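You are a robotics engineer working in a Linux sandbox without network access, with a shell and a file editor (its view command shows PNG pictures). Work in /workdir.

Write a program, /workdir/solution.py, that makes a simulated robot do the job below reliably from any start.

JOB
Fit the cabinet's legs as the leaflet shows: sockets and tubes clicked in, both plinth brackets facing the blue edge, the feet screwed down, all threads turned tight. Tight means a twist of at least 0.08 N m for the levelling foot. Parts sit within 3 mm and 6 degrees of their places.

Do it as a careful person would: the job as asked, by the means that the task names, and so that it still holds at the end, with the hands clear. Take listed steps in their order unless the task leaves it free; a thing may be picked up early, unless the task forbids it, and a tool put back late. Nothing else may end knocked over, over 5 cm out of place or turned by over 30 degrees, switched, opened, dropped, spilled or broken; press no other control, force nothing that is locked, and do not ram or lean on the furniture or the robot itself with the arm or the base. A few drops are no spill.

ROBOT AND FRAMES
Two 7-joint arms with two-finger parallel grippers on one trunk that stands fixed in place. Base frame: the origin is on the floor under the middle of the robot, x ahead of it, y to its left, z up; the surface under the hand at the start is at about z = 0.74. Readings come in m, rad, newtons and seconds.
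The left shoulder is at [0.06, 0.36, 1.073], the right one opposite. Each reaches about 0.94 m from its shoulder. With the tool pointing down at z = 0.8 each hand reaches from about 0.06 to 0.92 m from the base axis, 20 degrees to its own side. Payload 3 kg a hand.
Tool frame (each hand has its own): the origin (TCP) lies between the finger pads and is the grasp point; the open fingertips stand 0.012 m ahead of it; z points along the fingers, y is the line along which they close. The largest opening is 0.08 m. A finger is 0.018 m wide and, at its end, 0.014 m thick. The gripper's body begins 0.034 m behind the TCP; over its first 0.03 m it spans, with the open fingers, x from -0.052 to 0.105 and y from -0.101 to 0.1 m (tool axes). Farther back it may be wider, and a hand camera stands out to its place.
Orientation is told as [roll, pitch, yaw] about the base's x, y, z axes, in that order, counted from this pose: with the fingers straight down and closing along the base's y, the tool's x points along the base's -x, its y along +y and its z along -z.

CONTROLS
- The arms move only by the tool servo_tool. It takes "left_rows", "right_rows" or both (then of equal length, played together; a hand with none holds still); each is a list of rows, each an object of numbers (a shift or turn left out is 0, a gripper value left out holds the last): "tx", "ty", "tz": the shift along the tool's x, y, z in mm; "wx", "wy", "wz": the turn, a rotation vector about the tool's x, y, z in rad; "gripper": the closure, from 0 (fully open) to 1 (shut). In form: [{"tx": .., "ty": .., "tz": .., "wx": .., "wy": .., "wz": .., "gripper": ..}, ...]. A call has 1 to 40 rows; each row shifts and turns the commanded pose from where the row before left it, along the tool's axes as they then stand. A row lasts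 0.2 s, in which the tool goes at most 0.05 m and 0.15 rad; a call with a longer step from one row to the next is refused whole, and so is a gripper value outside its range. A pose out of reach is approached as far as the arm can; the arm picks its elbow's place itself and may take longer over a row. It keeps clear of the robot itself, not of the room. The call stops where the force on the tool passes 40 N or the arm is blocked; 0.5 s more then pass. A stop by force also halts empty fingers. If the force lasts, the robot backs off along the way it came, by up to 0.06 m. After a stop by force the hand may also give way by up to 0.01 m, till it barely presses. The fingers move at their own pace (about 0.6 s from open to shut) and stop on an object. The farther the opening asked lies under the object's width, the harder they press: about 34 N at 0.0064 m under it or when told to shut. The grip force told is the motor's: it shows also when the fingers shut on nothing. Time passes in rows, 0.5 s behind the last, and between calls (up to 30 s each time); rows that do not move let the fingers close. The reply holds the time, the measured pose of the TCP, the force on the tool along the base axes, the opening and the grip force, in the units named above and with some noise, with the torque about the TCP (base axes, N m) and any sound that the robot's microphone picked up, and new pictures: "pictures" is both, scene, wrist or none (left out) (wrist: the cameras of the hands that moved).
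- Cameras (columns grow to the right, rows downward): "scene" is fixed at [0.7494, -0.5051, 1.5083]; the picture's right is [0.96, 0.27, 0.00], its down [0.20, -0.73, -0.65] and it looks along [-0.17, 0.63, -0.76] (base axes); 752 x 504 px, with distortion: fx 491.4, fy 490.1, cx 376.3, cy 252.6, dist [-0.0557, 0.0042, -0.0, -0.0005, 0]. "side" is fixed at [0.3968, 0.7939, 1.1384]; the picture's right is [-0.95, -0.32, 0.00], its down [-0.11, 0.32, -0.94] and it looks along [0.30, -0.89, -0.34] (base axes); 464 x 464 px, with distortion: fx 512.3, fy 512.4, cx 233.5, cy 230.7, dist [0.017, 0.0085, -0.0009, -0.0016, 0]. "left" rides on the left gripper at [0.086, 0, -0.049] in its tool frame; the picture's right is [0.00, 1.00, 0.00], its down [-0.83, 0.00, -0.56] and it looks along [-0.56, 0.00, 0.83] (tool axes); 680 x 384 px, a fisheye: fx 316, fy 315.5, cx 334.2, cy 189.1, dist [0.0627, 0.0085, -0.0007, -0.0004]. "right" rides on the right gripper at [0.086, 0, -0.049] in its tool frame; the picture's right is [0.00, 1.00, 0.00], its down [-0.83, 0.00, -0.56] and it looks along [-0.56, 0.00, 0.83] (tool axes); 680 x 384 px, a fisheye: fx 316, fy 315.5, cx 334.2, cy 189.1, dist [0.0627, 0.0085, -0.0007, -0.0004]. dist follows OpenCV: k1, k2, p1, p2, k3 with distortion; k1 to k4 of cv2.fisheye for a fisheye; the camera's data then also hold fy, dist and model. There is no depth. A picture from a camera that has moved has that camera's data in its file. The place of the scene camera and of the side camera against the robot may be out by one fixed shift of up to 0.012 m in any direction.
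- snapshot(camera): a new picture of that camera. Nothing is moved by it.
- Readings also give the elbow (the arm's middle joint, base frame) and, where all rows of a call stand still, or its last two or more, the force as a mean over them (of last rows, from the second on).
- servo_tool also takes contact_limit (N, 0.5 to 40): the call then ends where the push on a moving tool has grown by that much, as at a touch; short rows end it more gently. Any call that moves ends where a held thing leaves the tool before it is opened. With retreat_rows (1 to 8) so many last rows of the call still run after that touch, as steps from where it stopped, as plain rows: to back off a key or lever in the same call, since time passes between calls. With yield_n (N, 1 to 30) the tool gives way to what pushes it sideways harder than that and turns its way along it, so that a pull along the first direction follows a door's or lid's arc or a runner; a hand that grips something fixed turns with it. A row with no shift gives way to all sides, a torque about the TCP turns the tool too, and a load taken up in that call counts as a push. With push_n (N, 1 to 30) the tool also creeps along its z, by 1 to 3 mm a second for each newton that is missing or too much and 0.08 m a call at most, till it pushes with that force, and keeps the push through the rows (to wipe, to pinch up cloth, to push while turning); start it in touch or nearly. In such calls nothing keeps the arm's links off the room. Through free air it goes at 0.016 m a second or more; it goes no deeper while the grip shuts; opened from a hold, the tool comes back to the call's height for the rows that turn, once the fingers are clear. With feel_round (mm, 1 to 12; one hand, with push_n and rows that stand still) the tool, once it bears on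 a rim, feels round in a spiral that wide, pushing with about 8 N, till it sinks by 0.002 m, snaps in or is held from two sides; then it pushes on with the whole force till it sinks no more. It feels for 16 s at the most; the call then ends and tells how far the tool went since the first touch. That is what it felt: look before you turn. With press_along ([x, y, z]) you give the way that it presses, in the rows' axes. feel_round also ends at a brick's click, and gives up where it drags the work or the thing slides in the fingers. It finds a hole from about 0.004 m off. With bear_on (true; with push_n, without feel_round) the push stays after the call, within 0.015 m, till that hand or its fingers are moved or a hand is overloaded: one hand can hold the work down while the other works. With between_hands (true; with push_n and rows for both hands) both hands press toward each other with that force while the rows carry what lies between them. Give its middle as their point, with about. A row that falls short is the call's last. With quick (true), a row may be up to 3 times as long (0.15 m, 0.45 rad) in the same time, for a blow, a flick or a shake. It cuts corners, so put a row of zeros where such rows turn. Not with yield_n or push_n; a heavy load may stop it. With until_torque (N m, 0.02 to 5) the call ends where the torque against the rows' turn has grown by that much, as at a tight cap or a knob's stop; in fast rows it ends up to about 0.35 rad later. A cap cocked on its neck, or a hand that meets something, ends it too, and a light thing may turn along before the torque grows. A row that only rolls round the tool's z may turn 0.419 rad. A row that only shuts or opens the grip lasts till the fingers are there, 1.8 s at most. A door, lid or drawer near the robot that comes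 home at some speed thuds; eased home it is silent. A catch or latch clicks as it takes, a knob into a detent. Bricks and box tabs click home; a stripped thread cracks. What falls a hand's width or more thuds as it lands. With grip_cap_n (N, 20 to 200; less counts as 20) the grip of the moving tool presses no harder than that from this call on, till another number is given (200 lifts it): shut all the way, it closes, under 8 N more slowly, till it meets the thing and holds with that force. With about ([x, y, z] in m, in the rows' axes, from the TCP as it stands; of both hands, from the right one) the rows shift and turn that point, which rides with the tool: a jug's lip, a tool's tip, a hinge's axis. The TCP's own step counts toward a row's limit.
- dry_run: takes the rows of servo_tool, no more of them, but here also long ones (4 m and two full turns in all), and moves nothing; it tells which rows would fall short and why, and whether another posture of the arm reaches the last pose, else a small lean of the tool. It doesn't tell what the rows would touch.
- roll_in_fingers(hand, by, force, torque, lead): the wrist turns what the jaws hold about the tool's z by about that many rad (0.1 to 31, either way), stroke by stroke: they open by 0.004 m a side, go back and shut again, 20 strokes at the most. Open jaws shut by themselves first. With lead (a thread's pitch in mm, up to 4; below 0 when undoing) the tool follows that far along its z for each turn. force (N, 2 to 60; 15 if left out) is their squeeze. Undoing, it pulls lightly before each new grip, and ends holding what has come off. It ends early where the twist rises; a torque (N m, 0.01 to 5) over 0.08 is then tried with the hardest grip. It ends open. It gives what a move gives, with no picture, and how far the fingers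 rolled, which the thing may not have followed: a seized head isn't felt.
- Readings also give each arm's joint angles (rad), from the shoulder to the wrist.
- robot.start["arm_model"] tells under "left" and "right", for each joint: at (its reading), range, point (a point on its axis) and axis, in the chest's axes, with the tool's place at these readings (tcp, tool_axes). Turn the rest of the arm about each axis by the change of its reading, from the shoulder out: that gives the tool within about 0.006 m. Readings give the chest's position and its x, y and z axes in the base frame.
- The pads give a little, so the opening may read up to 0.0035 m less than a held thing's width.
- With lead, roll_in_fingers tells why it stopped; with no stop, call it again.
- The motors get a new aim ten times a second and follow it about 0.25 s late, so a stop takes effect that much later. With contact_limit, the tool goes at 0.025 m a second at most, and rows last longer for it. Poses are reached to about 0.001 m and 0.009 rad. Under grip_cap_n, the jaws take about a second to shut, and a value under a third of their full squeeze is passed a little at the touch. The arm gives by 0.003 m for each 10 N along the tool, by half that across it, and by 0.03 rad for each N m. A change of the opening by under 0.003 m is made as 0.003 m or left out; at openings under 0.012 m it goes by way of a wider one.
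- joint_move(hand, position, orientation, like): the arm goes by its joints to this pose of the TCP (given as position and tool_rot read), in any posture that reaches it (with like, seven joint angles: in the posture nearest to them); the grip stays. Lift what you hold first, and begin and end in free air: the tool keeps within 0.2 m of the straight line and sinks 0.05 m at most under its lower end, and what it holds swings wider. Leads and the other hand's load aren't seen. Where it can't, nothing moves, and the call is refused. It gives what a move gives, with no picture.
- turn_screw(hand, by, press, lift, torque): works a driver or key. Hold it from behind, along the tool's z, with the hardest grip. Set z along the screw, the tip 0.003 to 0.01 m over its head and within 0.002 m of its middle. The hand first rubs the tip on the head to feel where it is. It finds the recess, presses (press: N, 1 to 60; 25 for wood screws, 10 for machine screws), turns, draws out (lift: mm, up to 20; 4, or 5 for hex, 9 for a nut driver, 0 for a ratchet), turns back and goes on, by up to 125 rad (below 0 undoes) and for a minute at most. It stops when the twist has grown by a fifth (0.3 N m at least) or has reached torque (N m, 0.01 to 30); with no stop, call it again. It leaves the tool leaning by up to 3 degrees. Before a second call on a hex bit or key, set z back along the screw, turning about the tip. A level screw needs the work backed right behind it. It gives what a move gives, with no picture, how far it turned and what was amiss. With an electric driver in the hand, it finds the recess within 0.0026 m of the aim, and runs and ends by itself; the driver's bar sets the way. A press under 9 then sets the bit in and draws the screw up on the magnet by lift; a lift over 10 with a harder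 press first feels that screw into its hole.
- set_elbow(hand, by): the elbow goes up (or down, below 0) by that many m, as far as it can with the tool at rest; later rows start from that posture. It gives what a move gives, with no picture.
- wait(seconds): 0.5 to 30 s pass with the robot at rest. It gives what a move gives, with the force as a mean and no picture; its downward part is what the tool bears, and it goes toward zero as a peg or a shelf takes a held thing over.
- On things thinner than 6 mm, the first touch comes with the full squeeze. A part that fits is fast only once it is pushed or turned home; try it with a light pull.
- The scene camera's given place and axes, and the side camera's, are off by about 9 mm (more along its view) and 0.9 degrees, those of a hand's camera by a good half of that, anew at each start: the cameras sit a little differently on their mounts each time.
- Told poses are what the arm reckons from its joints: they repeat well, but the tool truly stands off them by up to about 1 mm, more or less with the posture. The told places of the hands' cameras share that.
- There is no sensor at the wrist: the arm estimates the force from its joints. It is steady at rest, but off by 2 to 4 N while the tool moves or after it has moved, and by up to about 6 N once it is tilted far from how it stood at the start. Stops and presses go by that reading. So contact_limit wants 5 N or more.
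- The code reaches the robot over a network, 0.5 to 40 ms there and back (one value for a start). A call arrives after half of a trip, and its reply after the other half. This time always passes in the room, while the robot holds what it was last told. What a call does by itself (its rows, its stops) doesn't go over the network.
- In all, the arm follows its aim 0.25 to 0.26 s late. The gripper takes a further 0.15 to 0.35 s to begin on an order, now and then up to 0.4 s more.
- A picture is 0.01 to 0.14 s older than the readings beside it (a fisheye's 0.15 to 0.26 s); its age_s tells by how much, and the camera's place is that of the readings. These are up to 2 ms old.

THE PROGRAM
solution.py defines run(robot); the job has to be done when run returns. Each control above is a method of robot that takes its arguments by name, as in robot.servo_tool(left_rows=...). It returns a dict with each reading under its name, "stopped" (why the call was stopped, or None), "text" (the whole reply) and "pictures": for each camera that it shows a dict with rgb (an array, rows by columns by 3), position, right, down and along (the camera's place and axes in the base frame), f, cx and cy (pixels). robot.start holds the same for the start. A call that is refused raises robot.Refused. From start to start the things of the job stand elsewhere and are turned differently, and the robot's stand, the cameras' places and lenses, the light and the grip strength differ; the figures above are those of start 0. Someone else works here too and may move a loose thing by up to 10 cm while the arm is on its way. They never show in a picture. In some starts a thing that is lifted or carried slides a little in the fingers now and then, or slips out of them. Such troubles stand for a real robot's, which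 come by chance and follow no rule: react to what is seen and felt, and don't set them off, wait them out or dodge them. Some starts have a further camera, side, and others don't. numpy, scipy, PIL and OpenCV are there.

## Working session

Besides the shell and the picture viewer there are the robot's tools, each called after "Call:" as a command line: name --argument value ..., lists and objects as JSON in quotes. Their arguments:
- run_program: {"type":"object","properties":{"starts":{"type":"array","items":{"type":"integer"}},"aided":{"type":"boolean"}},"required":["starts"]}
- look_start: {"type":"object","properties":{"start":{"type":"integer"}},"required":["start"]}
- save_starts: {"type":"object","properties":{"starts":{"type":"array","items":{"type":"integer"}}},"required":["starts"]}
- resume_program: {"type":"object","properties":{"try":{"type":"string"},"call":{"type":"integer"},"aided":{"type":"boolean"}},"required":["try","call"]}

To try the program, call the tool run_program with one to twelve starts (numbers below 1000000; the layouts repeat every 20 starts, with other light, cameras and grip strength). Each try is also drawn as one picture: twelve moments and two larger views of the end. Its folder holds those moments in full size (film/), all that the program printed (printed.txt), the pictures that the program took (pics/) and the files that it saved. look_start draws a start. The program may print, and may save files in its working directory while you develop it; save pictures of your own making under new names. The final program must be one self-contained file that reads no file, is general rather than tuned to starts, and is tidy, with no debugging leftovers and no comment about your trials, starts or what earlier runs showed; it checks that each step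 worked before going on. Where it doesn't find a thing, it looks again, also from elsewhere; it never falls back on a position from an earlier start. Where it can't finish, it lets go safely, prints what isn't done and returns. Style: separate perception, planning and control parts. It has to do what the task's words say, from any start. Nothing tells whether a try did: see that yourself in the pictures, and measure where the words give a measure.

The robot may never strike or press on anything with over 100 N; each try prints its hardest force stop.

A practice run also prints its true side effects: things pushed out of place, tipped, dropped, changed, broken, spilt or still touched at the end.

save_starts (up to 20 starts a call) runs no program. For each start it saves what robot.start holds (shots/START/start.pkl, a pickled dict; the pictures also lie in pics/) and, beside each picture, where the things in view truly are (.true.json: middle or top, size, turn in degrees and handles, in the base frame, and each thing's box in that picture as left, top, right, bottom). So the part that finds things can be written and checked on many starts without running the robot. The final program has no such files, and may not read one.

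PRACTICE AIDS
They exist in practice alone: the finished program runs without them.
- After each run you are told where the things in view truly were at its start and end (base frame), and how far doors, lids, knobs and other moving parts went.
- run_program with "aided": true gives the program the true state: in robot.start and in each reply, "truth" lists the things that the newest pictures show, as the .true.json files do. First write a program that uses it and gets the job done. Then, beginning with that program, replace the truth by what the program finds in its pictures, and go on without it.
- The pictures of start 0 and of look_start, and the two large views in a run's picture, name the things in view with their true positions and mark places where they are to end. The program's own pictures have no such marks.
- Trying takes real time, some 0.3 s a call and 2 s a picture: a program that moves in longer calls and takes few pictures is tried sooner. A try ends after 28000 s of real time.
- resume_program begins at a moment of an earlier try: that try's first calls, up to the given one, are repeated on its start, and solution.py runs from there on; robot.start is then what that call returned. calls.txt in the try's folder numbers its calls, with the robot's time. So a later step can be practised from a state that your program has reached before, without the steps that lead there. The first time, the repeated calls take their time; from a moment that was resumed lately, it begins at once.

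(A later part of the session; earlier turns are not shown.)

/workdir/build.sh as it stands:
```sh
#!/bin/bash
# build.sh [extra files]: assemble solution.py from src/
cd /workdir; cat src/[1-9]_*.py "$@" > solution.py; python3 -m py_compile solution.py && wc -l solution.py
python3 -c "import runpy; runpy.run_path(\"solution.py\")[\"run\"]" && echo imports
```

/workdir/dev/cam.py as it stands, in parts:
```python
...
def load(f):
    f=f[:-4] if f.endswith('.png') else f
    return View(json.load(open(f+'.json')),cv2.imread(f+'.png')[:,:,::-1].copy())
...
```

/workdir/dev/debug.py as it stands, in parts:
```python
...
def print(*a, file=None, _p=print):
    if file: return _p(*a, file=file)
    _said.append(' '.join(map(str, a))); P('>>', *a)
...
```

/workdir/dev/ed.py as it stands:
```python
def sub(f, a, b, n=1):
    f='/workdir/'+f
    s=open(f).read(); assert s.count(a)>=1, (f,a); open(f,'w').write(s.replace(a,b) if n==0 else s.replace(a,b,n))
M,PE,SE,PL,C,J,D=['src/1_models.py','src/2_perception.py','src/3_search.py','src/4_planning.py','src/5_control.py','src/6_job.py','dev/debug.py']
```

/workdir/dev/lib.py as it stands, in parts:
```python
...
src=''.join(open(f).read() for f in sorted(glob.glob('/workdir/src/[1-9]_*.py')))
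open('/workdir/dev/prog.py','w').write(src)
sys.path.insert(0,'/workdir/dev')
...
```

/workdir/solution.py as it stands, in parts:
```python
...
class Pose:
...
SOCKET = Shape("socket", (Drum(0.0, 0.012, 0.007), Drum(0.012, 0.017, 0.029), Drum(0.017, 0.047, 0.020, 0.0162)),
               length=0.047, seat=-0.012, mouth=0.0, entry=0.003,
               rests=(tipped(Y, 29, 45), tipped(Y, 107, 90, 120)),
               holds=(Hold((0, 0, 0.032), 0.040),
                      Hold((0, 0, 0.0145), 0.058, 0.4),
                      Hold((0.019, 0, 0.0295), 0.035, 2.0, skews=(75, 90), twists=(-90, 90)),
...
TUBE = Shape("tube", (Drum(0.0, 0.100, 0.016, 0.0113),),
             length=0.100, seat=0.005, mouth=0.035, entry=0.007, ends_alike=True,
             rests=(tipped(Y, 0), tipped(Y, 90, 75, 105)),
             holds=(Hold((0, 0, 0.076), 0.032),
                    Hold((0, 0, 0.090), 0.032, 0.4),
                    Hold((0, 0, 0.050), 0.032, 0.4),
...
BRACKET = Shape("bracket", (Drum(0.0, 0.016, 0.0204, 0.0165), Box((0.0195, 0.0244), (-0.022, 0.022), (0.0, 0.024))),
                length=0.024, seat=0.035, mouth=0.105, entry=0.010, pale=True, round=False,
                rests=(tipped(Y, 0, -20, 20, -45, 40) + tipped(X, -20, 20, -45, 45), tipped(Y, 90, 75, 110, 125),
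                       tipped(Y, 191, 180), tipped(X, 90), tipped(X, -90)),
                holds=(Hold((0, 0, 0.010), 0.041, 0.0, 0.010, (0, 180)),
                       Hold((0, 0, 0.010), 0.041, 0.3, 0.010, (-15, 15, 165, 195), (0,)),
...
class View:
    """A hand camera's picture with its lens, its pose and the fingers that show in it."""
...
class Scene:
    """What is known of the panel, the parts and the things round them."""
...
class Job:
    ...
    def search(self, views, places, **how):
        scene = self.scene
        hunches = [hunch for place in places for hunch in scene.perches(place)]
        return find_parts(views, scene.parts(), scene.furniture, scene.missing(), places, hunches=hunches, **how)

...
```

Call:
run_program --starts '[134,135,136,137,138,139]' --aided true

```text
start 134: the program ran to its end; ended at 1316 s after 429 calls; force stops 2, the hardest at 40 N; side effects: none; picture: runs/030_start134/film.png
truly, at the start (base frame, m): plinth bracket middle [0.788, 0.308, 0.77], turned -90.0 degrees; plinth bracket middle [0.788, -0.208, 0.77], turned -90.0 degrees; leg socket middle [0.54, 0.263, 0.783], turned -90.0 degrees; leg socket middle [0.63, 0.263, 0.783], turned -90.0 degrees; leg socket middle [0.54, 0.353, 0.783], turned -90.0 degrees; leg socket middle [0.63, 0.353, 0.783], turned -90.0 degrees; leg tube middle [0.715, 0.263, 0.808], turned -90.0 degrees; leg tube middle [0.715, 0.353, 0.808], turned -90.0 degrees; leg tube middle [0.715, -0.163, 0.808], turned -90.0 degrees; leg tube middle [0.715, -0.253, 0.808], turned -90.0 degrees; levelling foot middle [0.54, -0.163, 0.796], turned -90.0 degrees; levelling foot middle [0.63, -0.163, 0.796], turned -90.0 degrees; levelling foot middle [0.54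, -0.253, 0.796], turned -90.0 degrees; levelling foot middle [0.63, -0.253, 0.796], turned -90.0 degrees; cabinet floor panel middle [0.665, 0.05, 0.767], turned -90.0 degrees; cabinet legs board middle [0.66, 0.05, 0.76], turned -90.0 degrees
truly, at the end (base frame, m): plinth bracket middle [0.573, 0.15, 0.823], turned -93.0 degrees; plinth bracket middle [0.572, -0.05, 0.823], turned -90.0 degrees; leg socket middle [0.755, -0.05, 0.788], turned -90.0 degrees; leg socket middle [0.575, -0.05, 0.788], turned -151.0 degrees; leg socket middle [0.575, 0.15, 0.788], turned -91.0 degrees; leg socket middle [0.755, 0.15, 0.788], turned -104.0 degrees; leg tube middle [0.755, 0.15, 0.831], turned -93.0 degrees; leg tube middle [0.575, 0.15, 0.831], turned -91.0 degrees; leg tube middle [0.755, -0.05, 0.831], turned -90.0 degrees; leg tube middle [0.575, -0.05, 0.831], turned -85.0 degrees; levelling foot middle [0.755, 0.15, 0.885], turned -74.0 degrees; levelling foot middle [0.755, -0.05, 0.885], turned -74.0 degrees; levelling foot middle [0.575, -0.05, 0.885], turned -87.0 degrees; levelling foot middle [0.575, 0.15, 0.885], turned -89.0 degrees
4 setbacks; All four legs are fitted.

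start 135: the program crashed; ended at 631 s after 287 calls; force stops 3, the hardest at 41 N; side effects: none; picture: runs/030_start135/film.png
truly, at the start (base frame, m): plinth bracket middle [0.788, 0.308, 0.77], turned -90.0 degrees; plinth bracket middle [0.788, -0.208, 0.77], turned -90.0 degrees; leg socket middle [0.54, 0.263, 0.783], turned -90.0 degrees; leg socket middle [0.63, 0.263, 0.783], turned -90.0 degrees; leg socket middle [0.54, 0.353, 0.783], turned -90.0 degrees; leg socket middle [0.63, 0.353, 0.783], turned -90.0 degrees; leg tube middle [0.715, 0.263, 0.808], turned -90.0 degrees; leg tube middle [0.715, 0.353, 0.808], turned -90.0 degrees; leg tube middle [0.715, -0.163, 0.808], turned -90.0 degrees; leg tube middle [0.715, -0.253, 0.808], turned -90.0 degrees; levelling foot middle [0.54, -0.163, 0.796], turned -90.0 degrees; levelling foot middle [0.63, -0.163, 0.796], turned -90.0 degrees; levelling foot middle [0.54, -0.253, 0.796], turned -90.0 degrees; levelling foot middle [0.63, -0.253, 0.796], turned -90.0 degrees; cabinet floor panel middle [0.665, 0.05, 0.767], turned -90.0 degrees; cabinet legs board middle [0.66, 0.05, 0.76], turned -90.0 degrees
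truly, at the end (base frame, m): plinth bracket middle [0.788, 0.308, 0.77], turned -90.0 degrees; plinth bracket middle [0.57, -0.055, 0.886], turned -87.0 degrees; leg socket middle [0.755, -0.05, 0.788], turned -90.0 degrees; leg socket middle [0.575, -0.05, 0.788], turned -150.0 degrees; leg socket middle [0.575, 0.15, 0.788], turned -90.0 degrees; leg socket middle [0.755, 0.15, 0.788], turned -108.0 degrees; leg tube middle [0.755, 0.15, 0.831], turned -90.0 degrees; leg tube middle [0.575, 0.15, 0.831], turned -90.0 degrees; leg tube middle [0.755, -0.05, 0.831], turned -88.0 degrees; leg tube middle [0.575, -0.05, 0.831], turned -76.0 degrees; levelling foot middle [0.54, -0.163, 0.796], turned -90.0 degrees; levelling foot middle [0.63, -0.163, 0.796], turned -90.0 degrees; levelling foot middle [0.54, -0.253, 0.796], turned -90.0 degrees; levelling foot middle [0.63, -0.253, 0.796], turned -90.0 degrees
Traceback (most recent call last):
  File "solution.py", line 2092, in run
    _run(_Robot(robot)); _sys.stdout.write(f'{len(_said) - 1} setbacks; {_said[-1][:200]}\n')
    ~~~~^^^^^^^^^^^^^^^
  File "solution.py", line 1998, in run
    job.assemble()
    ~~~~~~~~~~~~^^
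  File "solution.py", line 1975, in assemble
    self.fit(shape, leg)
    ~~~~~~~~^^^^^^^^^^^^
  File "solution.py", line 2065, in w
    try: r = f(self, *a, **k)
             ~^^^^^^^^^^^^^^^
  File "solution.py", line 1958, in fit
    if self.persist(what, lambda: self.advance(shape, leg)):
       ~~~~~~~~~~~~^^^^^^^^^^^^^^^^^^^^^^^^^^^^^^^^^^^^^^^^
  File "solution.py", line 1926, in persist
    self.take_stock(place)
    ~~~~~~~~~~~~~~~^^^^^^^
  File "solution.py", line 1674, in take_stock
    for guess in self.search(views, [station], fallen=True, least=0.3):
                 ~~~~~~~~~~~^^^^^^^^^^^^^^^^^^^^^^^^^^^^^^^^^^^^^^^^^^
  File "solution.py", line 1662, in search
    return find_parts(views, scene.parts(), scene.furniture, scene.missing(), places, hunches=hunches, **how)
  File "solution.py", line 2050, in find_parts
    _pickle.dump(dict(views=[(v.raw, v.pose.p, v.pose.R, v.tool.p, v.tool.R, v.focal, v.centre, v.bend) for v in views], known=[pk(p) for p in known], panel=pk([f for f in furniture if f.shape.name == 'panel'][0]), wanted={s.name: n for s, n in wanted.items()}, centre=centre, k=k, truth=_T['truth']), open('case%02d.pkl' % _T['k'], 'wb'))
    ~~~~~~~~~~~~^^^^^^^^^^^^^^^^^^^^^^^^^^^^^^^^^^^^^^^^^^^^^^^^^^^^^^^^^^^^^^^^^^^^^^^^^^^^^^^^^^^^^^^^^^^^^^^^^^^^^^^^^^^^^^^^^^^^^^^^^^^^^^^^^^^^^^^^^^^^^^^^^^^^^^^^^^^^^^^^^^^^^^^^^^^^^^^^^^^^^^^^^^^^^^^^^^^^^^^^^^^^^^^^^^^^^^^^^^^^^^^^^^^^^^^^^^^^^^^^^^^^^^^^^^^^^^^^^^^^^^^^^^^^^^^^^^^^^^^^^^^^^^^^^^^^^^^^^^^^^^^^^^^^^^^^^^^^^^^^^^^
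_pickle.PicklingError: Can't pickle <class '<run_path>.Part'>: import of module '<run_path>' failed

start 136: the program crashed; ended at 741 s after 334 calls; force stops 2, the hardest at 40 N; side effects: none; picture: runs/030_start136/film.png
truly, at the start (base frame, m): plinth bracket middle [0.788, 0.308, 0.77], turned -90.0 degrees; plinth bracket middle [0.788, -0.208, 0.77], turned -90.0 degrees; leg socket middle [0.54, 0.263, 0.783], turned -90.0 degrees; leg socket middle [0.63, 0.263, 0.783], turned -90.0 degrees; leg socket middle [0.54, 0.353, 0.783], turned -90.0 degrees; leg socket middle [0.63, 0.353, 0.783], turned -90.0 degrees; leg tube middle [0.715, 0.263, 0.808], turned -90.0 degrees; leg tube middle [0.715, 0.353, 0.808], turned -90.0 degrees; leg tube middle [0.715, -0.163, 0.808], turned -90.0 degrees; leg tube middle [0.715, -0.253, 0.808], turned -90.0 degrees; levelling foot middle [0.54, -0.163, 0.796], turned -90.0 degrees; levelling foot middle [0.63, -0.163, 0.796], turned -90.0 degrees; levelling foot middle [0.54, -0.253, 0.796], turned -90.0 degrees; levelling foot middle [0.63, -0.253, 0.796], turned -90.0 degrees; cabinet floor panel middle [0.665, 0.05, 0.767], turned -90.0 degrees; cabinet legs board middle [0.66, 0.05, 0.76], turned -90.0 degrees
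truly, at the end (base frame, m): plinth bracket middle [0.574, -0.051, 0.823], turned -93.0 degrees; plinth bracket middle [0.571, 0.153, 0.886], turned -92.0 degrees; leg socket middle [0.755, -0.051, 0.787], turned -124.0 degrees; leg socket middle [0.575, -0.051, 0.788], turned -150.0 degrees; leg socket middle [0.576, 0.149, 0.788], turned -90.0 degrees; leg socket middle [0.756, 0.149, 0.788], turned -104.0 degrees; leg tube middle [0.756, 0.149, 0.831], turned -91.0 degrees; leg tube middle [0.576, 0.149, 0.831], turned -89.0 degrees; leg tube middle [0.755, -0.051, 0.831], turned -90.0 degrees; leg tube middle [0.575, -0.051, 0.831], turned -87.0 degrees; levelling foot middle [0.54, -0.163, 0.796], turned -90.0 degrees; levelling foot middle [0.63, -0.163, 0.796], turned -90.0 degrees; levelling foot middle [0.54, -0.253, 0.796], turned -90.0 degrees; levelling foot middle [0.63, -0.253, 0.796], turned -90.0 degrees
Traceback (most recent call last):
  File "solution.py", line 2092, in run
    _run(_Robot(robot)); _sys.stdout.write(f'{len(_said) - 1} setbacks; {_said[-1][:200]}\n')
    ~~~~^^^^^^^^^^^^^^^
  File "solution.py", line 1998, in run
    job.assemble()
    ~~~~~~~~~~~~^^
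  File "solution.py", line 1975, in assemble
    self.fit(shape, leg)
    ~~~~~~~~^^^^^^^^^^^^
  File "solution.py", line 2065, in w
    try: r = f(self, *a, **k)
             ~^^^^^^^^^^^^^^^
  File "solution.py", line 1958, in fit
    if self.persist(what, lambda: self.advance(shape, leg)):
       ~~~~~~~~~~~~^^^^^^^^^^^^^^^^^^^^^^^^^^^^^^^^^^^^^^^^
  File "solution.py", line 1926, in persist
    self.take_stock(place)
    ~~~~~~~~~~~~~~~^^^^^^^
  File "solution.py", line 1674, in take_stock
    for guess in self.search(views, [station], fallen=True, least=0.3):
                 ~~~~~~~~~~~^^^^^^^^^^^^^^^^^^^^^^^^^^^^^^^^^^^^^^^^^^
  File "solution.py", line 1662, in search
    return find_parts(views, scene.parts(), scene.furniture, scene.missing(), places, hunches=hunches, **how)
  File "solution.py", line 2050, in find_parts
    _pickle.dump(dict(views=[(v.raw, v.pose.p, v.pose.R, v.tool.p, v.tool.R, v.focal, v.centre, v.bend) for v in views], known=[pk(p) for p in known], panel=pk([f for f in furniture if f.shape.name == 'panel'][0]), wanted={s.name: n for s, n in wanted.items()}, centre=centre, k=k, truth=_T['truth']), open('case%02d.pkl' % _T['k'], 'wb'))
    ~~~~~~~~~~~~^^^^^^^^^^^^^^^^^^^^^^^^^^^^^^^^^^^^^^^^^^^^^^^^^^^^^^^^^^^^^^^^^^^^^^^^^^^^^^^^^^^^^^^^^^^^^^^^^^^^^^^^^^^^^^^^^^^^^^^^^^^^^^^^^^^^^^^^^^^^^^^^^^^^^^^^^^^^^^^^^^^^^^^^^^^^^^^^^^^^^^^^^^^^^^^^^^^^^^^^^^^^^^^^^^^^^^^^^^^^^^^^^^^^^^^^^^^^^^^^^^^^^^^^^^^^^^^^^^^^^^^^^^^^^^^^^^^^^^^^^^^^^^^^^^^^^^^^^^^^^^^^^^^^^^^^^^^^^^^^^^^
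_pickle.PicklingError: Can't pickle <class '<run_path>.Part'>: import of module '<run_path>' failed

start 137: the program crashed; ended at 569 s after 260 calls; force stops 1, the hardest at 40 N; side effects: none; picture: runs/030_start137/film.png
truly, at the start (base frame, m): plinth bracket middle [0.788, 0.308, 0.77], turned -90.0 degrees; plinth bracket middle [0.788, -0.208, 0.77], turned -90.0 degrees; leg socket middle [0.54, 0.263, 0.783], turned -90.0 degrees; leg socket middle [0.63, 0.263, 0.783], turned -90.0 degrees; leg socket middle [0.54, 0.353, 0.783], turned -90.0 degrees; leg socket middle [0.63, 0.353, 0.783], turned -90.0 degrees; leg tube middle [0.715, 0.263, 0.808], turned -90.0 degrees; leg tube middle [0.715, 0.353, 0.808], turned -90.0 degrees; leg tube middle [0.715, -0.163, 0.808], turned -90.0 degrees; leg tube middle [0.715, -0.253, 0.808], turned -90.0 degrees; levelling foot middle [0.54, -0.163, 0.796], turned -90.0 degrees; levelling foot middle [0.63, -0.163, 0.796], turned -90.0 degrees; levelling foot middle [0.54, -0.253, 0.796], turned -90.0 degrees; levelling foot middle [0.63, -0.253, 0.796], turned -90.0 degrees; cabinet floor panel middle [0.665, 0.05, 0.767], turned -90.0 degrees; cabinet legs board middle [0.66, 0.05, 0.76], turned -90.0 degrees
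truly, at the end (base frame, m): plinth bracket middle [0.788, 0.308, 0.77], turned -90.0 degrees; plinth bracket middle [0.575, -0.048, 0.886], turned -87.0 degrees; leg socket middle [0.755, -0.051, 0.787], turned -91.0 degrees; leg socket middle [0.575, -0.05, 0.788], turned -149.0 degrees; leg socket middle [0.575, 0.15, 0.788], turned -90.0 degrees; leg socket middle [0.755, 0.149, 0.788], turned -104.0 degrees; leg tube middle [0.755, 0.149, 0.831], turned -89.0 degrees; leg tube middle [0.575, 0.15, 0.831], turned -90.0 degrees; leg tube middle [0.755, -0.051, 0.831], turned -89.0 degrees; leg tube middle [0.575, -0.05, 0.831], turned -87.0 degrees; levelling foot middle [0.54, -0.163, 0.796], turned -90.0 degrees; levelling foot middle [0.63, -0.163, 0.796], turned -90.0 degrees; levelling foot middle [0.54, -0.253, 0.796], turned -90.0 degrees; levelling foot middle [0.63, -0.253, 0.796], turned -90.0 degrees
Traceback (most recent call last):
  File "solution.py", line 2092, in run
    _run(_Robot(robot)); _sys.stdout.write(f'{len(_said) - 1} setbacks; {_said[-1][:200]}\n')
    ~~~~^^^^^^^^^^^^^^^
  File "solution.py", line 1998, in run
    job.assemble()
    ~~~~~~~~~~~~^^
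  File "solution.py", line 1975, in assemble
    self.fit(shape, leg)
    ~~~~~~~~^^^^^^^^^^^^
  File "solution.py", line 2065, in w
    try: r = f(self, *a, **k)
             ~^^^^^^^^^^^^^^^
  File "solution.py", line 1958, in fit
    if self.persist(what, lambda: self.advance(shape, leg)):
       ~~~~~~~~~~~~^^^^^^^^^^^^^^^^^^^^^^^^^^^^^^^^^^^^^^^^
  File "solution.py", line 1926, in persist
    self.take_stock(place)
    ~~~~~~~~~~~~~~~^^^^^^^
  File "solution.py", line 1674, in take_stock
    for guess in self.search(views, [station], fallen=True, least=0.3):
                 ~~~~~~~~~~~^^^^^^^^^^^^^^^^^^^^^^^^^^^^^^^^^^^^^^^^^^
  File "solution.py", line 1662, in search
    return find_parts(views, scene.parts(), scene.furniture, scene.missing(), places, hunches=hunches, **how)
  File "solution.py", line 2050, in find_parts
    _pickle.dump(dict(views=[(v.raw, v.pose.p, v.pose.R, v.tool.p, v.tool.R, v.focal, v.centre, v.bend) for v in views], known=[pk(p) for p in known], panel=pk([f for f in furniture if f.shape.name == 'panel'][0]), wanted={s.name: n for s, n in wanted.items()}, centre=centre, k=k, truth=_T['truth']), open('case%02d.pkl' % _T['k'], 'wb'))
    ~~~~~~~~~~~~^^^^^^^^^^^^^^^^^^^^^^^^^^^^^^^^^^^^^^^^^^^^^^^^^^^^^^^^^^^^^^^^^^^^^^^^^^^^^^^^^^^^^^^^^^^^^^^^^^^^^^^^^^^^^^^^^^^^^^^^^^^^^^^^^^^^^^^^^^^^^^^^^^^^^^^^^^^^^^^^^^^^^^^^^^^^^^^^^^^^^^^^^^^^^^^^^^^^^^^^^^^^^^^^^^^^^^^^^^^^^^^^^^^^^^^^^^^^^^^^^^^^^^^^^^^^^^^^^^^^^^^^^^^^^^^^^^^^^^^^^^^^^^^^^^^^^^^^^^^^^^^^^^^^^^^^^^^^^^^^^^^
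_pickle.PicklingError: Can't pickle <class '<run_path>.Part'>: import of module '<run_path>' failed

start 138: the program crashed; ended at 696 s after 324 calls; force stops 1, the hardest at 40 N; side effects: none; picture: runs/030_start138/film.png
truly, at the start (base frame, m): plinth bracket middle [0.788, 0.308, 0.77], turned -90.0 degrees; plinth bracket middle [0.788, -0.208, 0.77], turned -90.0 degrees; leg socket middle [0.54, 0.263, 0.783], turned -90.0 degrees; leg socket middle [0.63, 0.263, 0.783], turned -90.0 degrees; leg socket middle [0.54, 0.353, 0.783], turned -90.0 degrees; leg socket middle [0.63, 0.353, 0.783], turned -90.0 degrees; leg tube middle [0.715, 0.263, 0.808], turned -90.0 degrees; leg tube middle [0.715, 0.353, 0.808], turned -90.0 degrees; leg tube middle [0.715, -0.163, 0.808], turned -90.0 degrees; leg tube middle [0.715, -0.253, 0.808], turned -90.0 degrees; levelling foot middle [0.54, -0.163, 0.796], turned -90.0 degrees; levelling foot middle [0.63, -0.163, 0.796], turned -90.0 degrees; levelling foot middle [0.54, -0.253, 0.796], turned -90.0 degrees; levelling foot middle [0.63, -0.253, 0.796], turned -90.0 degrees; cabinet floor panel middle [0.665, 0.05, 0.767], turned -90.0 degrees; cabinet legs board middle [0.66, 0.05, 0.76], turned -90.0 degrees
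truly, at the end (base frame, m): plinth bracket middle [0.571, 0.154, 0.886], turned -92.0 degrees; plinth bracket middle [0.574, -0.051, 0.823], turned -92.0 degrees; leg socket middle [0.755, -0.05, 0.787], turned -90.0 degrees; leg socket middle [0.575, -0.051, 0.787], turned 176.0 degrees; leg socket middle [0.575, 0.149, 0.788], turned -89.0 degrees; leg socket middle [0.755, 0.15, 0.788], turned -105.0 degrees; leg tube middle [0.755, 0.15, 0.831], turned -89.0 degrees; leg tube middle [0.575, 0.149, 0.831], turned -89.0 degrees; leg tube middle [0.755, -0.05, 0.831], turned -89.0 degrees; leg tube middle [0.575, -0.051, 0.831], turned -90.0 degrees; levelling foot middle [0.54, -0.163, 0.796], turned -90.0 degrees; levelling foot middle [0.63, -0.163, 0.796], turned -90.0 degrees; levelling foot middle [0.54, -0.253, 0.796], turned -90.0 degrees; levelling foot middle [0.63, -0.253, 0.796], turned -90.0 degrees
Traceback (most recent call last):
  File "solution.py", line 2092, in run
    _run(_Robot(robot)); _sys.stdout.write(f'{len(_said) - 1} setbacks; {_said[-1][:200]}\n')
    ~~~~^^^^^^^^^^^^^^^
  File "solution.py", line 1998, in run
    job.assemble()
    ~~~~~~~~~~~~^^
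  File "solution.py", line 1975, in assemble
    self.fit(shape, leg)
    ~~~~~~~~^^^^^^^^^^^^
  File "solution.py", line 2065, in w
    try: r = f(self, *a, **k)
             ~^^^^^^^^^^^^^^^
  File "solution.py", line 1958, in fit
    if self.persist(what, lambda: self.advance(shape, leg)):
       ~~~~~~~~~~~~^^^^^^^^^^^^^^^^^^^^^^^^^^^^^^^^^^^^^^^^
  File "solution.py", line 1926, in persist
    self.take_stock(place)
    ~~~~~~~~~~~~~~~^^^^^^^
  File "solution.py", line 1674, in take_stock
    for guess in self.search(views, [station], fallen=True, least=0.3):
                 ~~~~~~~~~~~^^^^^^^^^^^^^^^^^^^^^^^^^^^^^^^^^^^^^^^^^^
  File "solution.py", line 1662, in search
    return find_parts(views, scene.parts(), scene.furniture, scene.missing(), places, hunches=hunches, **how)
  File "solution.py", line 2050, in find_parts
    _pickle.dump(dict(views=[(v.raw, v.pose.p, v.pose.R, v.tool.p, v.tool.R, v.focal, v.centre, v.bend) for v in views], known=[pk(p) for p in known], panel=pk([f for f in furniture if f.shape.name == 'panel'][0]), wanted={s.name: n for s, n in wanted.items()}, centre=centre, k=k, truth=_T['truth']), open('case%02d.pkl' % _T['k'], 'wb'))
    ~~~~~~~~~~~~^^^^^^^^^^^^^^^^^^^^^^^^^^^^^^^^^^^^^^^^^^^^^^^^^^^^^^^^^^^^^^^^^^^^^^^^^^^^^^^^^^^^^^^^^^^^^^^^^^^^^^^^^^^^^^^^^^^^^^^^^^^^^^^^^^^^^^^^^^^^^^^^^^^^^^^^^^^^^^^^^^^^^^^^^^^^^^^^^^^^^^^^^^^^^^^^^^^^^^^^^^^^^^^^^^^^^^^^^^^^^^^^^^^^^^^^^^^^^^^^^^^^^^^^^^^^^^^^^^^^^^^^^^^^^^^^^^^^^^^^^^^^^^^^^^^^^^^^^^^^^^^^^^^^^^^^^^^^^^^^^^^
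_pickle.PicklingError: Can't pickle <class '<run_path>.Part'>: import of module '<run_path>' failed

start 139: the program ran to its end; ended at 1348 s after 443 calls; force stops 1, the hardest at 40 N; side effects: none; picture: runs/030_start139/film.png
truly, at the start (base frame, m): plinth bracket middle [0.788, 0.308, 0.77], turned -90.0 degrees; plinth bracket middle [0.788, -0.208, 0.77], turned -90.0 degrees; leg socket middle [0.54, 0.263, 0.783], turned -90.0 degrees; leg socket middle [0.63, 0.263, 0.783], turned -90.0 degrees; leg socket middle [0.54, 0.353, 0.783], turned -90.0 degrees; leg socket middle [0.63, 0.353, 0.783], turned -90.0 degrees; leg tube middle [0.715, 0.263, 0.808], turned -90.0 degrees; leg tube middle [0.715, 0.353, 0.808], turned -90.0 degrees; leg tube middle [0.715, -0.163, 0.808], turned -90.0 degrees; leg tube middle [0.715, -0.253, 0.808], turned -90.0 degrees; levelling foot middle [0.54, -0.163, 0.796], turned -90.0 degrees; levelling foot middle [0.63, -0.163, 0.796], turned -90.0 degrees; levelling foot middle [0.54, -0.253, 0.796], turned -90.0 degrees; levelling foot middle [0.63, -0.253, 0.796], turned -90.0 degrees; cabinet floor panel middle [0.665, 0.05, 0.767], turned -90.0 degrees; cabinet legs board middle [0.66, 0.05, 0.76], turned -90.0 degrees
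truly, at the end (base frame, m): plinth bracket middle [0.573, 0.15, 0.823], turned -91.0 degrees; plinth bracket middle [0.573, -0.049, 0.823], turned -90.0 degrees; leg socket middle [0.754, -0.05, 0.788], turned -90.0 degrees; leg socket middle [0.574, -0.05, 0.787], turned -150.0 degrees; leg socket middle [0.576, 0.15, 0.787], turned -90.0 degrees; leg socket middle [0.756, 0.15, 0.788], turned -105.0 degrees; leg tube middle [0.756, 0.15, 0.831], turned -92.0 degrees; leg tube middle [0.576, 0.15, 0.831], turned -89.0 degrees; leg tube middle [0.754, -0.05, 0.831], turned -88.0 degrees; leg tube middle [0.574, -0.05, 0.831], turned -90.0 degrees; levelling foot middle [0.756, 0.15, 0.885], turned -72.0 degrees; levelling foot middle [0.754, -0.05, 0.885], turned -168.0 degrees; levelling foot middle [0.574, -0.05, 0.885], turned -86.0 degrees; levelling foot middle [0.576, 0.15, 0.885], turned -81.0 degrees
4 setbacks; All four legs are fitted.
```

```bash
cd /workdir; python3 - <<'EOF'
import sys; sys.path.insert(0,'/workdir/dev')
from ed import *
sub(D,"centre=centre, k=k, truth","centre=centre, k={a: b for a, b in k.items() if a != 'hunches'}, truth")
EOF
./build.sh dev/debug.py dev/faults.py
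mkdir -p /tmp/smoke && cd /tmp/smoke && cat > s.py <<'EOF'
import runpy,pickle,numpy as np
G=runpy.run_path('/workdir/solution.py'); globals().update({k:v for k,v in G.items() if not k.startswith('__')})
c=pickle.load(open('/workdir/runs/028_start132/case03.pkl','rb')); V=[]
for raw,p,R,tp,tR,foc,cen,bend in c['views']:
    V.append(View(dict(rgb=raw,position=p,right=R[:,0],down=R[:,1],along=R[:,2],f=foc[0],fy=foc[1],cx=cen[0],cy=cen[1],dist=bend),Pose(tp,tR),.08,Pose(np.zeros(3))))
j=Job.__new__(Job); j.scene=sc=Scene(Pose(*c['panel'][1:]))
for l in sc.legs: l.fitted=[SOCKET,TUBE]
sc.missing=lambda:{BRACKET:1}
print([(p.shape.name,p.pose.p,p.pose.tilt) for p in j.search(V,c['centre'],fallen=True,within=.09)],file=__import__('sys').stdout)
EOF
python3 s.py; ls; cd /workdir; for s in 134 139; do grep -E '^(>>|##)' runs/030_start$s/log.txt | cut -c1-130; done
```

```text
2150 solution.py
imports
[('bracket', array([ 0.6, -0. ,  0.9]), 0.30624517479479807)]
case01.pkl
log.txt
s.py
## FAULT slide [1.4 0.  1.9] [0.  4.2 0. ]
## FAULT drop socket 2
## truth [([0.755, -0.05, 0.787], 0, -90.0), ([0.575, -0.05, 0.788], 0, -150.0), ([0.54, 0.353, 0.783], 0, -90.0), ([0.63, 0.353, 
>> socket on leg 4: the part slipped out of the fingers
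## FAULT drop tube 3
## truth [([0.755, 0.15, 0.831], 0, -93.0), ([0.715, 0.353, 0.808], 0, -90.0), ([0.755, -0.05, 0.831], 0, -89.0), ([0.702, -0.219,
>> tube on leg 1: the part slipped out of the fingers
## FAULT drop bracket 2
## truth [([0.788, 0.308, 0.77], 0, -90.0), ([0.787, -0.207, 0.77], 0, -90.0)]
>> bracket on leg 1: the part slipped out of the fingers
## FAULT cock -31 13
## FAULT slide [-1.1  0.   0.5] [ 0.  -8.5  0. ]
## FAULT drop foot 2
## truth [([0.755, 0.15, 0.885], 0, -73.0), ([0.63, -0.163, 0.796], 0, -90.0), ([0.54, -0.253, 0.796], 0, -90.0), ([0.63, -0.253, 
>> foot on leg 3: the part slipped out of the fingers
>> All four legs are fitted.
## FAULT slide [0.3 0.  4.4] [ 0.  -7.3  0. ]
## FAULT drop tube 1
## truth [([0.754, 0.15, 0.831], 0, -91.0), ([0.715, 0.353, 0.808], 0, -89.0), ([0.755, -0.05, 0.831], 0, -87.0), ([0.575, -0.05, 
>> tube on leg 2: the part slipped out of the fingers
## FAULT slide [-0.  0. -2.] [ 0.  -7.4  0. ]
## FAULT slide [ 0.1  0.  -4.2] [ 0.  -4.6  0. ]
## FAULT cock 45 17
>> bracket on leg 2: the bracket is not where it was
## FAULT drop bracket 3
## truth [([0.696, 0.312, 0.77], 0, -86.0), ([0.573, -0.05, 0.823], 0, -89.0)]
>> bracket on leg 2: the part slipped out of the fingers
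## FAULT drop foot 4
## truth [([0.755, 0.15, 0.885], 0, -72.0), ([0.644, 0.005, 0.814], 180, 92.0), ([0.54, -0.253, 0.796], 0, -90.0), ([0.63, -0.253,
>> foot on leg 3: the part slipped out of the fingers
## FAULT slide [ 1.5  0.  -2. ] [ 0. -6.  0.]
## FAULT slide [-0.3  0.  -4.1] [0.  7.1 0. ]
>> All four legs are fitted.
```

Call:
run_program --starts '[135,136,137,138]' --aided true

```text
start 135: the program ran to its end; ended at 1412 s after 487 calls; force stops 1, the hardest at 40 N; side effects: none; picture: runs/031_start135/film.png
truly, at the start (base frame, m): plinth bracket middle [0.788, 0.308, 0.77], turned -90.0 degrees; plinth bracket middle [0.788, -0.208, 0.77], turned -90.0 degrees; leg socket middle [0.54, 0.263, 0.783], turned -90.0 degrees; leg socket middle [0.63, 0.263, 0.783], turned -90.0 degrees; leg socket middle [0.54, 0.353, 0.783], turned -90.0 degrees; leg socket middle [0.63, 0.353, 0.783], turned -90.0 degrees; leg tube middle [0.715, 0.263, 0.808], turned -90.0 degrees; leg tube middle [0.715, 0.353, 0.808], turned -90.0 degrees; leg tube middle [0.715, -0.163, 0.808], turned -90.0 degrees; leg tube middle [0.715, -0.253, 0.808], turned -90.0 degrees; levelling foot middle [0.54, -0.163, 0.796], turned -90.0 degrees; levelling foot middle [0.63, -0.163, 0.796], turned -90.0 degrees; levelling foot middle [0.54, -0.253, 0.796], turned -90.0 degrees; levelling foot middle [0.63, -0.253, 0.796], turned -90.0 degrees; cabinet floor panel middle [0.665, 0.05, 0.767], turned -90.0 degrees; cabinet legs board middle [0.66, 0.05, 0.76], turned -90.0 degrees
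truly, at the end (base frame, m): plinth bracket middle [0.572, -0.05, 0.823], turned -87.0 degrees; plinth bracket middle [0.573, 0.149, 0.823], turned -89.0 degrees; leg socket middle [0.754, -0.051, 0.788], turned -90.0 degrees; leg socket middle [0.574, -0.051, 0.787], turned -150.0 degrees; leg socket middle [0.574, 0.149, 0.787], turned -90.0 degrees; leg socket middle [0.754, 0.149, 0.788], turned -105.0 degrees; leg tube middle [0.754, 0.149, 0.831], turned -92.0 degrees; leg tube middle [0.574, 0.149, 0.831], turned -90.0 degrees; leg tube middle [0.754, -0.051, 0.831], turned -90.0 degrees; leg tube middle [0.574, -0.051, 0.831], turned -78.0 degrees; levelling foot middle [0.754, 0.149, 0.885], turned -79.0 degrees; levelling foot middle [0.754, -0.051, 0.885], turned -74.0 degrees; levelling foot middle [0.574, -0.051, 0.885], turned -88.0 degrees; levelling foot middle [0.574, 0.149, 0.885], turned -86.0 degrees
6 setbacks; All four legs are fitted.

start 136: the program ran to its end; ended at 2600 s after 1049 calls; force stops 0; side effects: legs clip1 on the floor; picture: runs/031_start136/film.png
truly, at the start (base frame, m): plinth bracket middle [0.788, 0.308, 0.77], turned -90.0 degrees; plinth bracket middle [0.788, -0.208, 0.77], turned -90.0 degrees; leg socket middle [0.54, 0.263, 0.783], turned -90.0 degrees; leg socket middle [0.63, 0.263, 0.783], turned -90.0 degrees; leg socket middle [0.54, 0.353, 0.783], turned -90.0 degrees; leg socket middle [0.63, 0.353, 0.783], turned -90.0 degrees; leg tube middle [0.715, 0.263, 0.808], turned -90.0 degrees; leg tube middle [0.715, 0.353, 0.808], turned -90.0 degrees; leg tube middle [0.715, -0.163, 0.808], turned -90.0 degrees; leg tube middle [0.715, -0.253, 0.808], turned -90.0 degrees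; levelling foot middle [0.54, -0.163, 0.796], turned -90.0 degrees; levelling foot middle [0.63, -0.163, 0.796], turned -90.0 degrees; levelling foot middle [0.54, -0.253, 0.796], turned -90.0 degrees; levelling foot middle [0.63, -0.253, 0.796], turned -90.0 degrees; cabinet floor panel middle [0.665, 0.05, 0.767], turned -90.0 degrees; cabinet legs board middle [0.66, 0.05, 0.76], turned -90.0 degrees
truly, at the end (base frame, m): plinth bracket middle [0.574, -0.051, 0.823], turned -90.0 degrees; plinth bracket middle [0.5, 0.163, 0.008], turned 172.0 degrees; leg socket middle [0.755, -0.05, 0.788], turned -91.0 degrees; leg socket middle [0.575, -0.051, 0.788], turned -150.0 degrees; leg socket middle [0.575, 0.149, 0.788], turned -90.0 degrees; leg socket middle [0.755, 0.15, 0.788], turned -104.0 degrees; leg tube middle [0.755, 0.15, 0.831], turned -90.0 degrees; leg tube middle [0.575, 0.149, 0.831], turned -92.0 degrees; leg tube middle [0.755, -0.05, 0.831], turned -91.0 degrees; leg tube middle [0.575, -0.051, 0.831], turned -89.0 degrees; levelling foot middle [0.54, -0.163, 0.796], turned -90.0 degrees; levelling foot middle [0.676, -0.12, 0.787], turned -127.0 degrees; levelling foot middle [0.54, -0.253, 0.796], turned -90.0 degrees; levelling foot middle [0.63, -0.253, 0.796], turned -90.0 degrees; cabinet legs board middle [0.66, 0.05, 0.76], turned -90.0 degrees; cabinet floor panel middle [0.665, 0.05, 0.767], turned -90.0 degrees
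cap

start 137: the program ran to its end; ended at 2600 s after 1163 calls; force stops 0; side effects: none; picture: runs/031_start137/film.png
truly, at the start (base frame, m): plinth bracket middle [0.788, 0.308, 0.77], turned -90.0 degrees; plinth bracket middle [0.788, -0.208, 0.77], turned -90.0 degrees; leg socket middle [0.54, 0.263, 0.783], turned -90.0 degrees; leg socket middle [0.63, 0.263, 0.783], turned -90.0 degrees; leg socket middle [0.54, 0.353, 0.783], turned -90.0 degrees; leg socket middle [0.63, 0.353, 0.783], turned -90.0 degrees; leg tube middle [0.715, 0.263, 0.808], turned -90.0 degrees; leg tube middle [0.715, 0.353, 0.808], turned -90.0 degrees; leg tube middle [0.715, -0.163, 0.808], turned -90.0 degrees; leg tube middle [0.715, -0.253, 0.808], turned -90.0 degrees; levelling foot middle [0.54, -0.163, 0.796], turned -90.0 degrees; levelling foot middle [0.63, -0.163, 0.796], turned -90.0 degrees; levelling foot middle [0.54, -0.253, 0.796], turned -90.0 degrees; levelling foot middle [0.63, -0.253, 0.796], turned -90.0 degrees; cabinet floor panel middle [0.665, 0.05, 0.767], turned -90.0 degrees; cabinet legs board middle [0.66, 0.05, 0.76], turned -90.0 degrees
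truly, at the end (base frame, m): plinth bracket middle [0.573, -0.051, 0.845], turned -89.0 degrees; plinth bracket middle [0.574, -0.051, 0.823], turned -85.0 degrees; leg socket middle [0.755, -0.05, 0.788], turned -126.0 degrees; leg socket middle [0.575, -0.051, 0.788], turned -149.0 degrees; leg socket middle [0.575, 0.149, 0.788], turned -89.0 degrees; leg socket middle [0.755, 0.15, 0.788], turned -104.0 degrees; leg tube middle [0.755, 0.15, 0.831], turned -91.0 degrees; leg tube middle [0.575, 0.149, 0.831], turned -89.0 degrees; leg tube middle [0.755, -0.05, 0.831], turned -78.0 degrees; leg tube middle [0.575, -0.051, 0.831], turned -86.0 degrees; levelling foot middle [0.54, -0.163, 0.796], turned -90.0 degrees; levelling foot middle [0.63, -0.163, 0.796], turned -90.0 degrees; levelling foot middle [0.54, -0.253, 0.796], turned -90.0 degrees; levelling foot middle [0.63, -0.253, 0.796], turned -90.0 degrees; cabinet legs board middle [0.66, 0.05, 0.76], turned -90.0 degrees; cabinet floor panel middle [0.665, 0.05, 0.767], turned -90.0 degrees
cap

start 138: the program ran to its end; ended at 1478 s after 508 calls; force stops 1, the hardest at 40 N; side effects: none; picture: runs/031_start138/film.png
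truly, at the start (base frame, m): plinth bracket middle [0.788, 0.308, 0.77], turned -90.0 degrees; plinth bracket middle [0.788, -0.208, 0.77], turned -90.0 degrees; leg socket middle [0.54, 0.263, 0.783], turned -90.0 degrees; leg socket middle [0.63, 0.263, 0.783], turned -90.0 degrees; leg socket middle [0.54, 0.353, 0.783], turned -90.0 degrees; leg socket middle [0.63, 0.353, 0.783], turned -90.0 degrees; leg tube middle [0.715, 0.263, 0.808], turned -90.0 degrees; leg tube middle [0.715, 0.353, 0.808], turned -90.0 degrees; leg tube middle [0.715, -0.163, 0.808], turned -90.0 degrees; leg tube middle [0.715, -0.253, 0.808], turned -90.0 degrees; levelling foot middle [0.54, -0.163, 0.796], turned -90.0 degrees; levelling foot middle [0.63, -0.163, 0.796], turned -90.0 degrees; levelling foot middle [0.54, -0.253, 0.796], turned -90.0 degrees; levelling foot middle [0.63, -0.253, 0.796], turned -90.0 degrees; cabinet floor panel middle [0.665, 0.05, 0.767], turned -90.0 degrees; cabinet legs board middle [0.66, 0.05, 0.76], turned -90.0 degrees
truly, at the end (base frame, m): plinth bracket middle [0.573, 0.15, 0.823], turned -88.0 degrees; plinth bracket middle [0.572, -0.05, 0.823], turned -90.0 degrees; leg socket middle [0.754, -0.05, 0.788], turned -90.0 degrees; leg socket middle [0.574, -0.05, 0.788], turned -162.0 degrees; leg socket middle [0.574, 0.15, 0.788], turned -90.0 degrees; leg socket middle [0.754, 0.15, 0.788], turned -105.0 degrees; leg tube middle [0.754, 0.15, 0.831], turned -91.0 degrees; leg tube middle [0.574, 0.15, 0.831], turned -88.0 degrees; leg tube middle [0.754, -0.05, 0.831], turned -89.0 degrees; leg tube middle [0.574, -0.05, 0.831], turned -88.0 degrees; levelling foot middle [0.754, 0.15, 0.885], turned -75.0 degrees; levelling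 foot middle [0.754, -0.05, 0.885], turned -74.0 degrees; levelling foot middle [0.574, -0.05, 0.885], turned -88.0 degrees; levelling foot middle [0.574, 0.15, 0.885], turned -85.0 degrees
6 setbacks; All four legs are fitted.
```

```bash
cd /workdir; cat dev/story.sh; W=170 dev/story.sh 031 137 | sed -n '/fit tube leg.*/,$p' | awk '/FAULT cock/{f=1} f' | head -70
```

```text
#!/bin/bash
# story.sh run starts...
r=$1; shift
for s in "$@"; do echo "--- $s"; awk '/plan FIT|FAULT drop|^>>/{on=1} on' /workdir/runs/${r}_start$s/log.txt | grep -E "^>>|^## (FAULT (drop|tilt|yaw))|plan SET|plan nudge|found|False|owed [^0]|pop|plan .*lean [1-9]|plan .* w [0-9] |entered bracket n=[23]|Trace|Error" | cut -c1-${W:-170}; done
```

```bash
cd /workdir; W=170 dev/story.sh 031 136 | awk '/FAULT cock|FAULT drop bracket/{f=1} f' | head -60
```

```text
## FAULT drop bracket 5
>> bracket on leg 1: the part slipped out of the fingers
     found bracket [ 710.4 -178.   764.4] tilt 21 sup 0.84 true-fit [0.1 0.3 2.4] tilt 19 yaw -86.0
     found bracket [ 711.  -178.   764.6] tilt 21 sup 0.85 true-fit [-0.3  0.3  2.2] tilt 19 yaw -86.0
## FAULT yaw 19
     entered bracket n=3 sup=0.82 over seat [-0.8 -0.6  1. ] yaw 19.7 true-fit [-0.5 -0.6  1.3] tilt 0 yaw -70.0
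  plan nudge turn the bracket [ 6.3 13.7 -0. ] 4.1s right gap 0.0 lean 45 y.along 0.13
     entered bracket n=3 sup=0.82 over seat [-0.2 -1.2 -0.2] yaw -0.7 true-fit [-0.1  1.   2.5] tilt 0 yaw -90.0
  plan SET take a bracket 4.0s left [ 628.1 -164.1  794.2] tilt 0 lean 30 skew 30 w 56 -> [531.1 328.8 777.9] tilt 60 lean 30
>> bracket on leg 2: the foot is not where it was
  plan SET take a bracket 3.9s left [ 628.  -163.9  794.2] tilt 0 lean 30 skew 30 w 56 -> [531.1 328.8 777.9] tilt 60 lean 30
>> bracket on leg 2: the foot is not where it was
  plan SET take a bracket 4.6s left [ 627.9 -164.5  793.8] tilt 0 lean 30 skew 30 w 56 -> [531.1 328.8 777.9] tilt 60 lean 30
>> bracket on leg 2: the foot is not where it was
     found foot [ 628.1 -164.5  756.1] tilt 0 sup 0.87 true-fit [1.9 1.5 1.9] tilt 0 yaw -90.0
     found foot [ 627.7 -164.1  756. ] tilt 0 sup 0.78 true-fit [2.3 1.1 2. ] tilt 0 yaw -90.0
  plan SET take a bracket 6.7s left [ 627.7 -164.1  794. ] tilt 0 lean 30 skew 30 w 56 -> [531.1 328.8 777.9] tilt 60 lean 30
>> bracket on leg 2: the foot is not where it was
  plan SET take a bracket 4.1s left [ 627.8 -164.2  794.2] tilt 0 lean 30 skew 30 w 56 -> [531.1 328.8 777.9] tilt 60 lean 30
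>> bracket on leg 2: the foot is not where it was
  plan SET take a bracket 4.0s left [ 628.  -164.1  794.8] tilt 0 lean 30 skew 30 w 56 -> [531.1 328.8 777.9] tilt 60 lean 30
## FAULT drop foot 3
>> bracket on leg 2: the part slipped out of the fingers
     found foot [642.9 -98.3 785.3] tilt 91 sup 0.82 true-fit [2.5 0.9 2.1] tilt 91 yaw -127.0
     found bracket [ 722.9 -217.6  756. ] tilt 0 sup 0.93 true-fit [ 1.1 -0.4  2. ] tilt 0 yaw -39.0
     found foot [643.4 -98.  784. ] tilt 90 sup 0.68 true-fit [2.1 0.6 2.9] tilt 91 yaw -127.0
     found bracket [ 723.2 -217.4  755.4] tilt 0 sup 0.92 true-fit [ 0.8 -0.6  2.6] tilt 0 yaw -39.0
>> bracket on leg 2: the bracket is not seen on leg 2
     found bracket [737.1  -7.6 895.8] tilt 27 sup 0.50 true-fit [-164.5  -38.1  -83.5] tilt 0 yaw -90.0
     found bracket [788.2 -33.1 891.5] tilt 0 sup 0.38 true-fit [-214.2  -17.9  -80.5] tilt 0 yaw -90.0
     found bracket [783.5 158.2 901.6] tilt 0 sup 0.31 true-fit [-209.5 -209.2  -90.6] tilt 0 yaw -90.0
     found bracket [864.3 -15.  738.5] tilt 0 sup 0.58 true-fit [-290.3  -36.    72.5] tilt 0 yaw -90.0
     found bracket [803.  146.5 828.5] tilt 0 sup 0.34 true-fit [-229.  -197.5  -17.5] tilt 0 yaw -90.0
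     found bracket [818.  136.  832.1] tilt 66 sup 0.35 true-fit [-241.1 -197.6  -13.9] tilt 0 yaw -90.0
     found bracket [862.2 -87.2 736.4] tilt 0 sup 0.55 true-fit [-288.2   36.2   74.6] tilt 0 yaw -90.0
>> bracket on leg 2: no way to take a bracket
     found bracket [816.  -82.5 762.7] tilt 64 sup 0.45 true-fit [-252.2   34.8   55. ] tilt 0 yaw -90.0
     found bracket [803.  136.9 848.5] tilt 36 sup 0.37 true-fit [-235.9 -189.6  -35.1] tilt 0 yaw -90.0
     found bracket [391.5 578.8 773.1] tilt 123 sup 0.40 true-fit [ 190.9 -624.3   56.5] tilt 0 yaw -90.0
>> bracket on leg 2: no way to take a bracket
== fit bracket leg 2 False owed 0 calls 686 t 1675.5
     found bracket [416.1 946.3 784.7] tilt 88 sup 0.24 true-fit [ 169.9 -997.6   37.9] tilt 0 yaw -90.0
     found bracket [792.8 186.1 812.9] tilt 150 sup 0.43 true-fit [-213.  -238.7   20.5] tilt 0 yaw -90.0
     found bracket [794.3 189.1 809.2] tilt 146 sup 0.41 true-fit [-213.9 -242.1   23.7] tilt 0 yaw -90.0
     found bracket [789.8 136.9 897.9] tilt 0 sup 0.32 true-fit [-215.8 -187.9  -86.9] tilt 0 yaw -90.0
     found bracket [868.1  -8.4 736.1] tilt 0 sup 0.50 true-fit [-294.1  -42.6   74.9] tilt 0 yaw -90.0
     found bracket [856.4 -38.9 748.4] tilt 0 sup 0.31 true-fit [-282.4  -12.1   62.6] tilt 0 yaw -90.0
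     found bracket [868.1 -51.  736.5] tilt 0 sup 0.61 true-fit [-294.1   -0.    74.5] tilt 0 yaw -90.0
>> bracket on leg 2: no way to take a bracket
     found bracket [842.5 -91.4 765.4] tilt 123 sup 0.34 true-fit [-258.5   39.5   64. ] tilt 0 yaw -90.0
     found bracket [849.2 -86.9 759.5] tilt 96 sup 0.39 true-fit [-287.2   35.9   64.8] tilt 0 yaw -90.0
     found bracket [ 644.6 -270.5  771.1] tilt 0 sup 0.29 true-fit [-70.6 219.5  39.9] tilt 0 yaw -90.0
     found bracket [459.7 620.6 771.9] tilt 136 sup 0.35 true-fit [ 117.6 -663.9   59.7] tilt 0 yaw -90.0
     found bracket [ 722.4 -132.1  811.1] tilt 0 sup 0.33 true-fit [-148.4   81.1   -0.1] tilt 0 yaw -90.0
     found bracket [396.6 614.8 768.7] tilt 138 sup 0.35 true-fit [ 177.4 -657.8   63.1] tilt 0 yaw -90.0
>> bracket on leg 2: no way to take a bracket
     found bracket [554.4 123.1 913. ] tilt 157 sup 0.00 true-fit [  17.7 -178.3  -78.9] tilt 0 yaw -90.0
     found bracket [869.6 110.6 750.8] tilt 0 sup 0.46 true-fit [-295.6 -161.6   60.2] tilt 0 yaw -90.0
     found bracket [746.7  -6.4 910.5] tilt 163 sup 0.70 true-fit [-170.4  -47.2  -76. ] tilt 0 yaw -90.0
     found bracket [788.6 138.4 828.1] tilt 112 sup 0.39 true-fit [-215.3 -178.3   -0.7] tilt 0 yaw -90.0
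```

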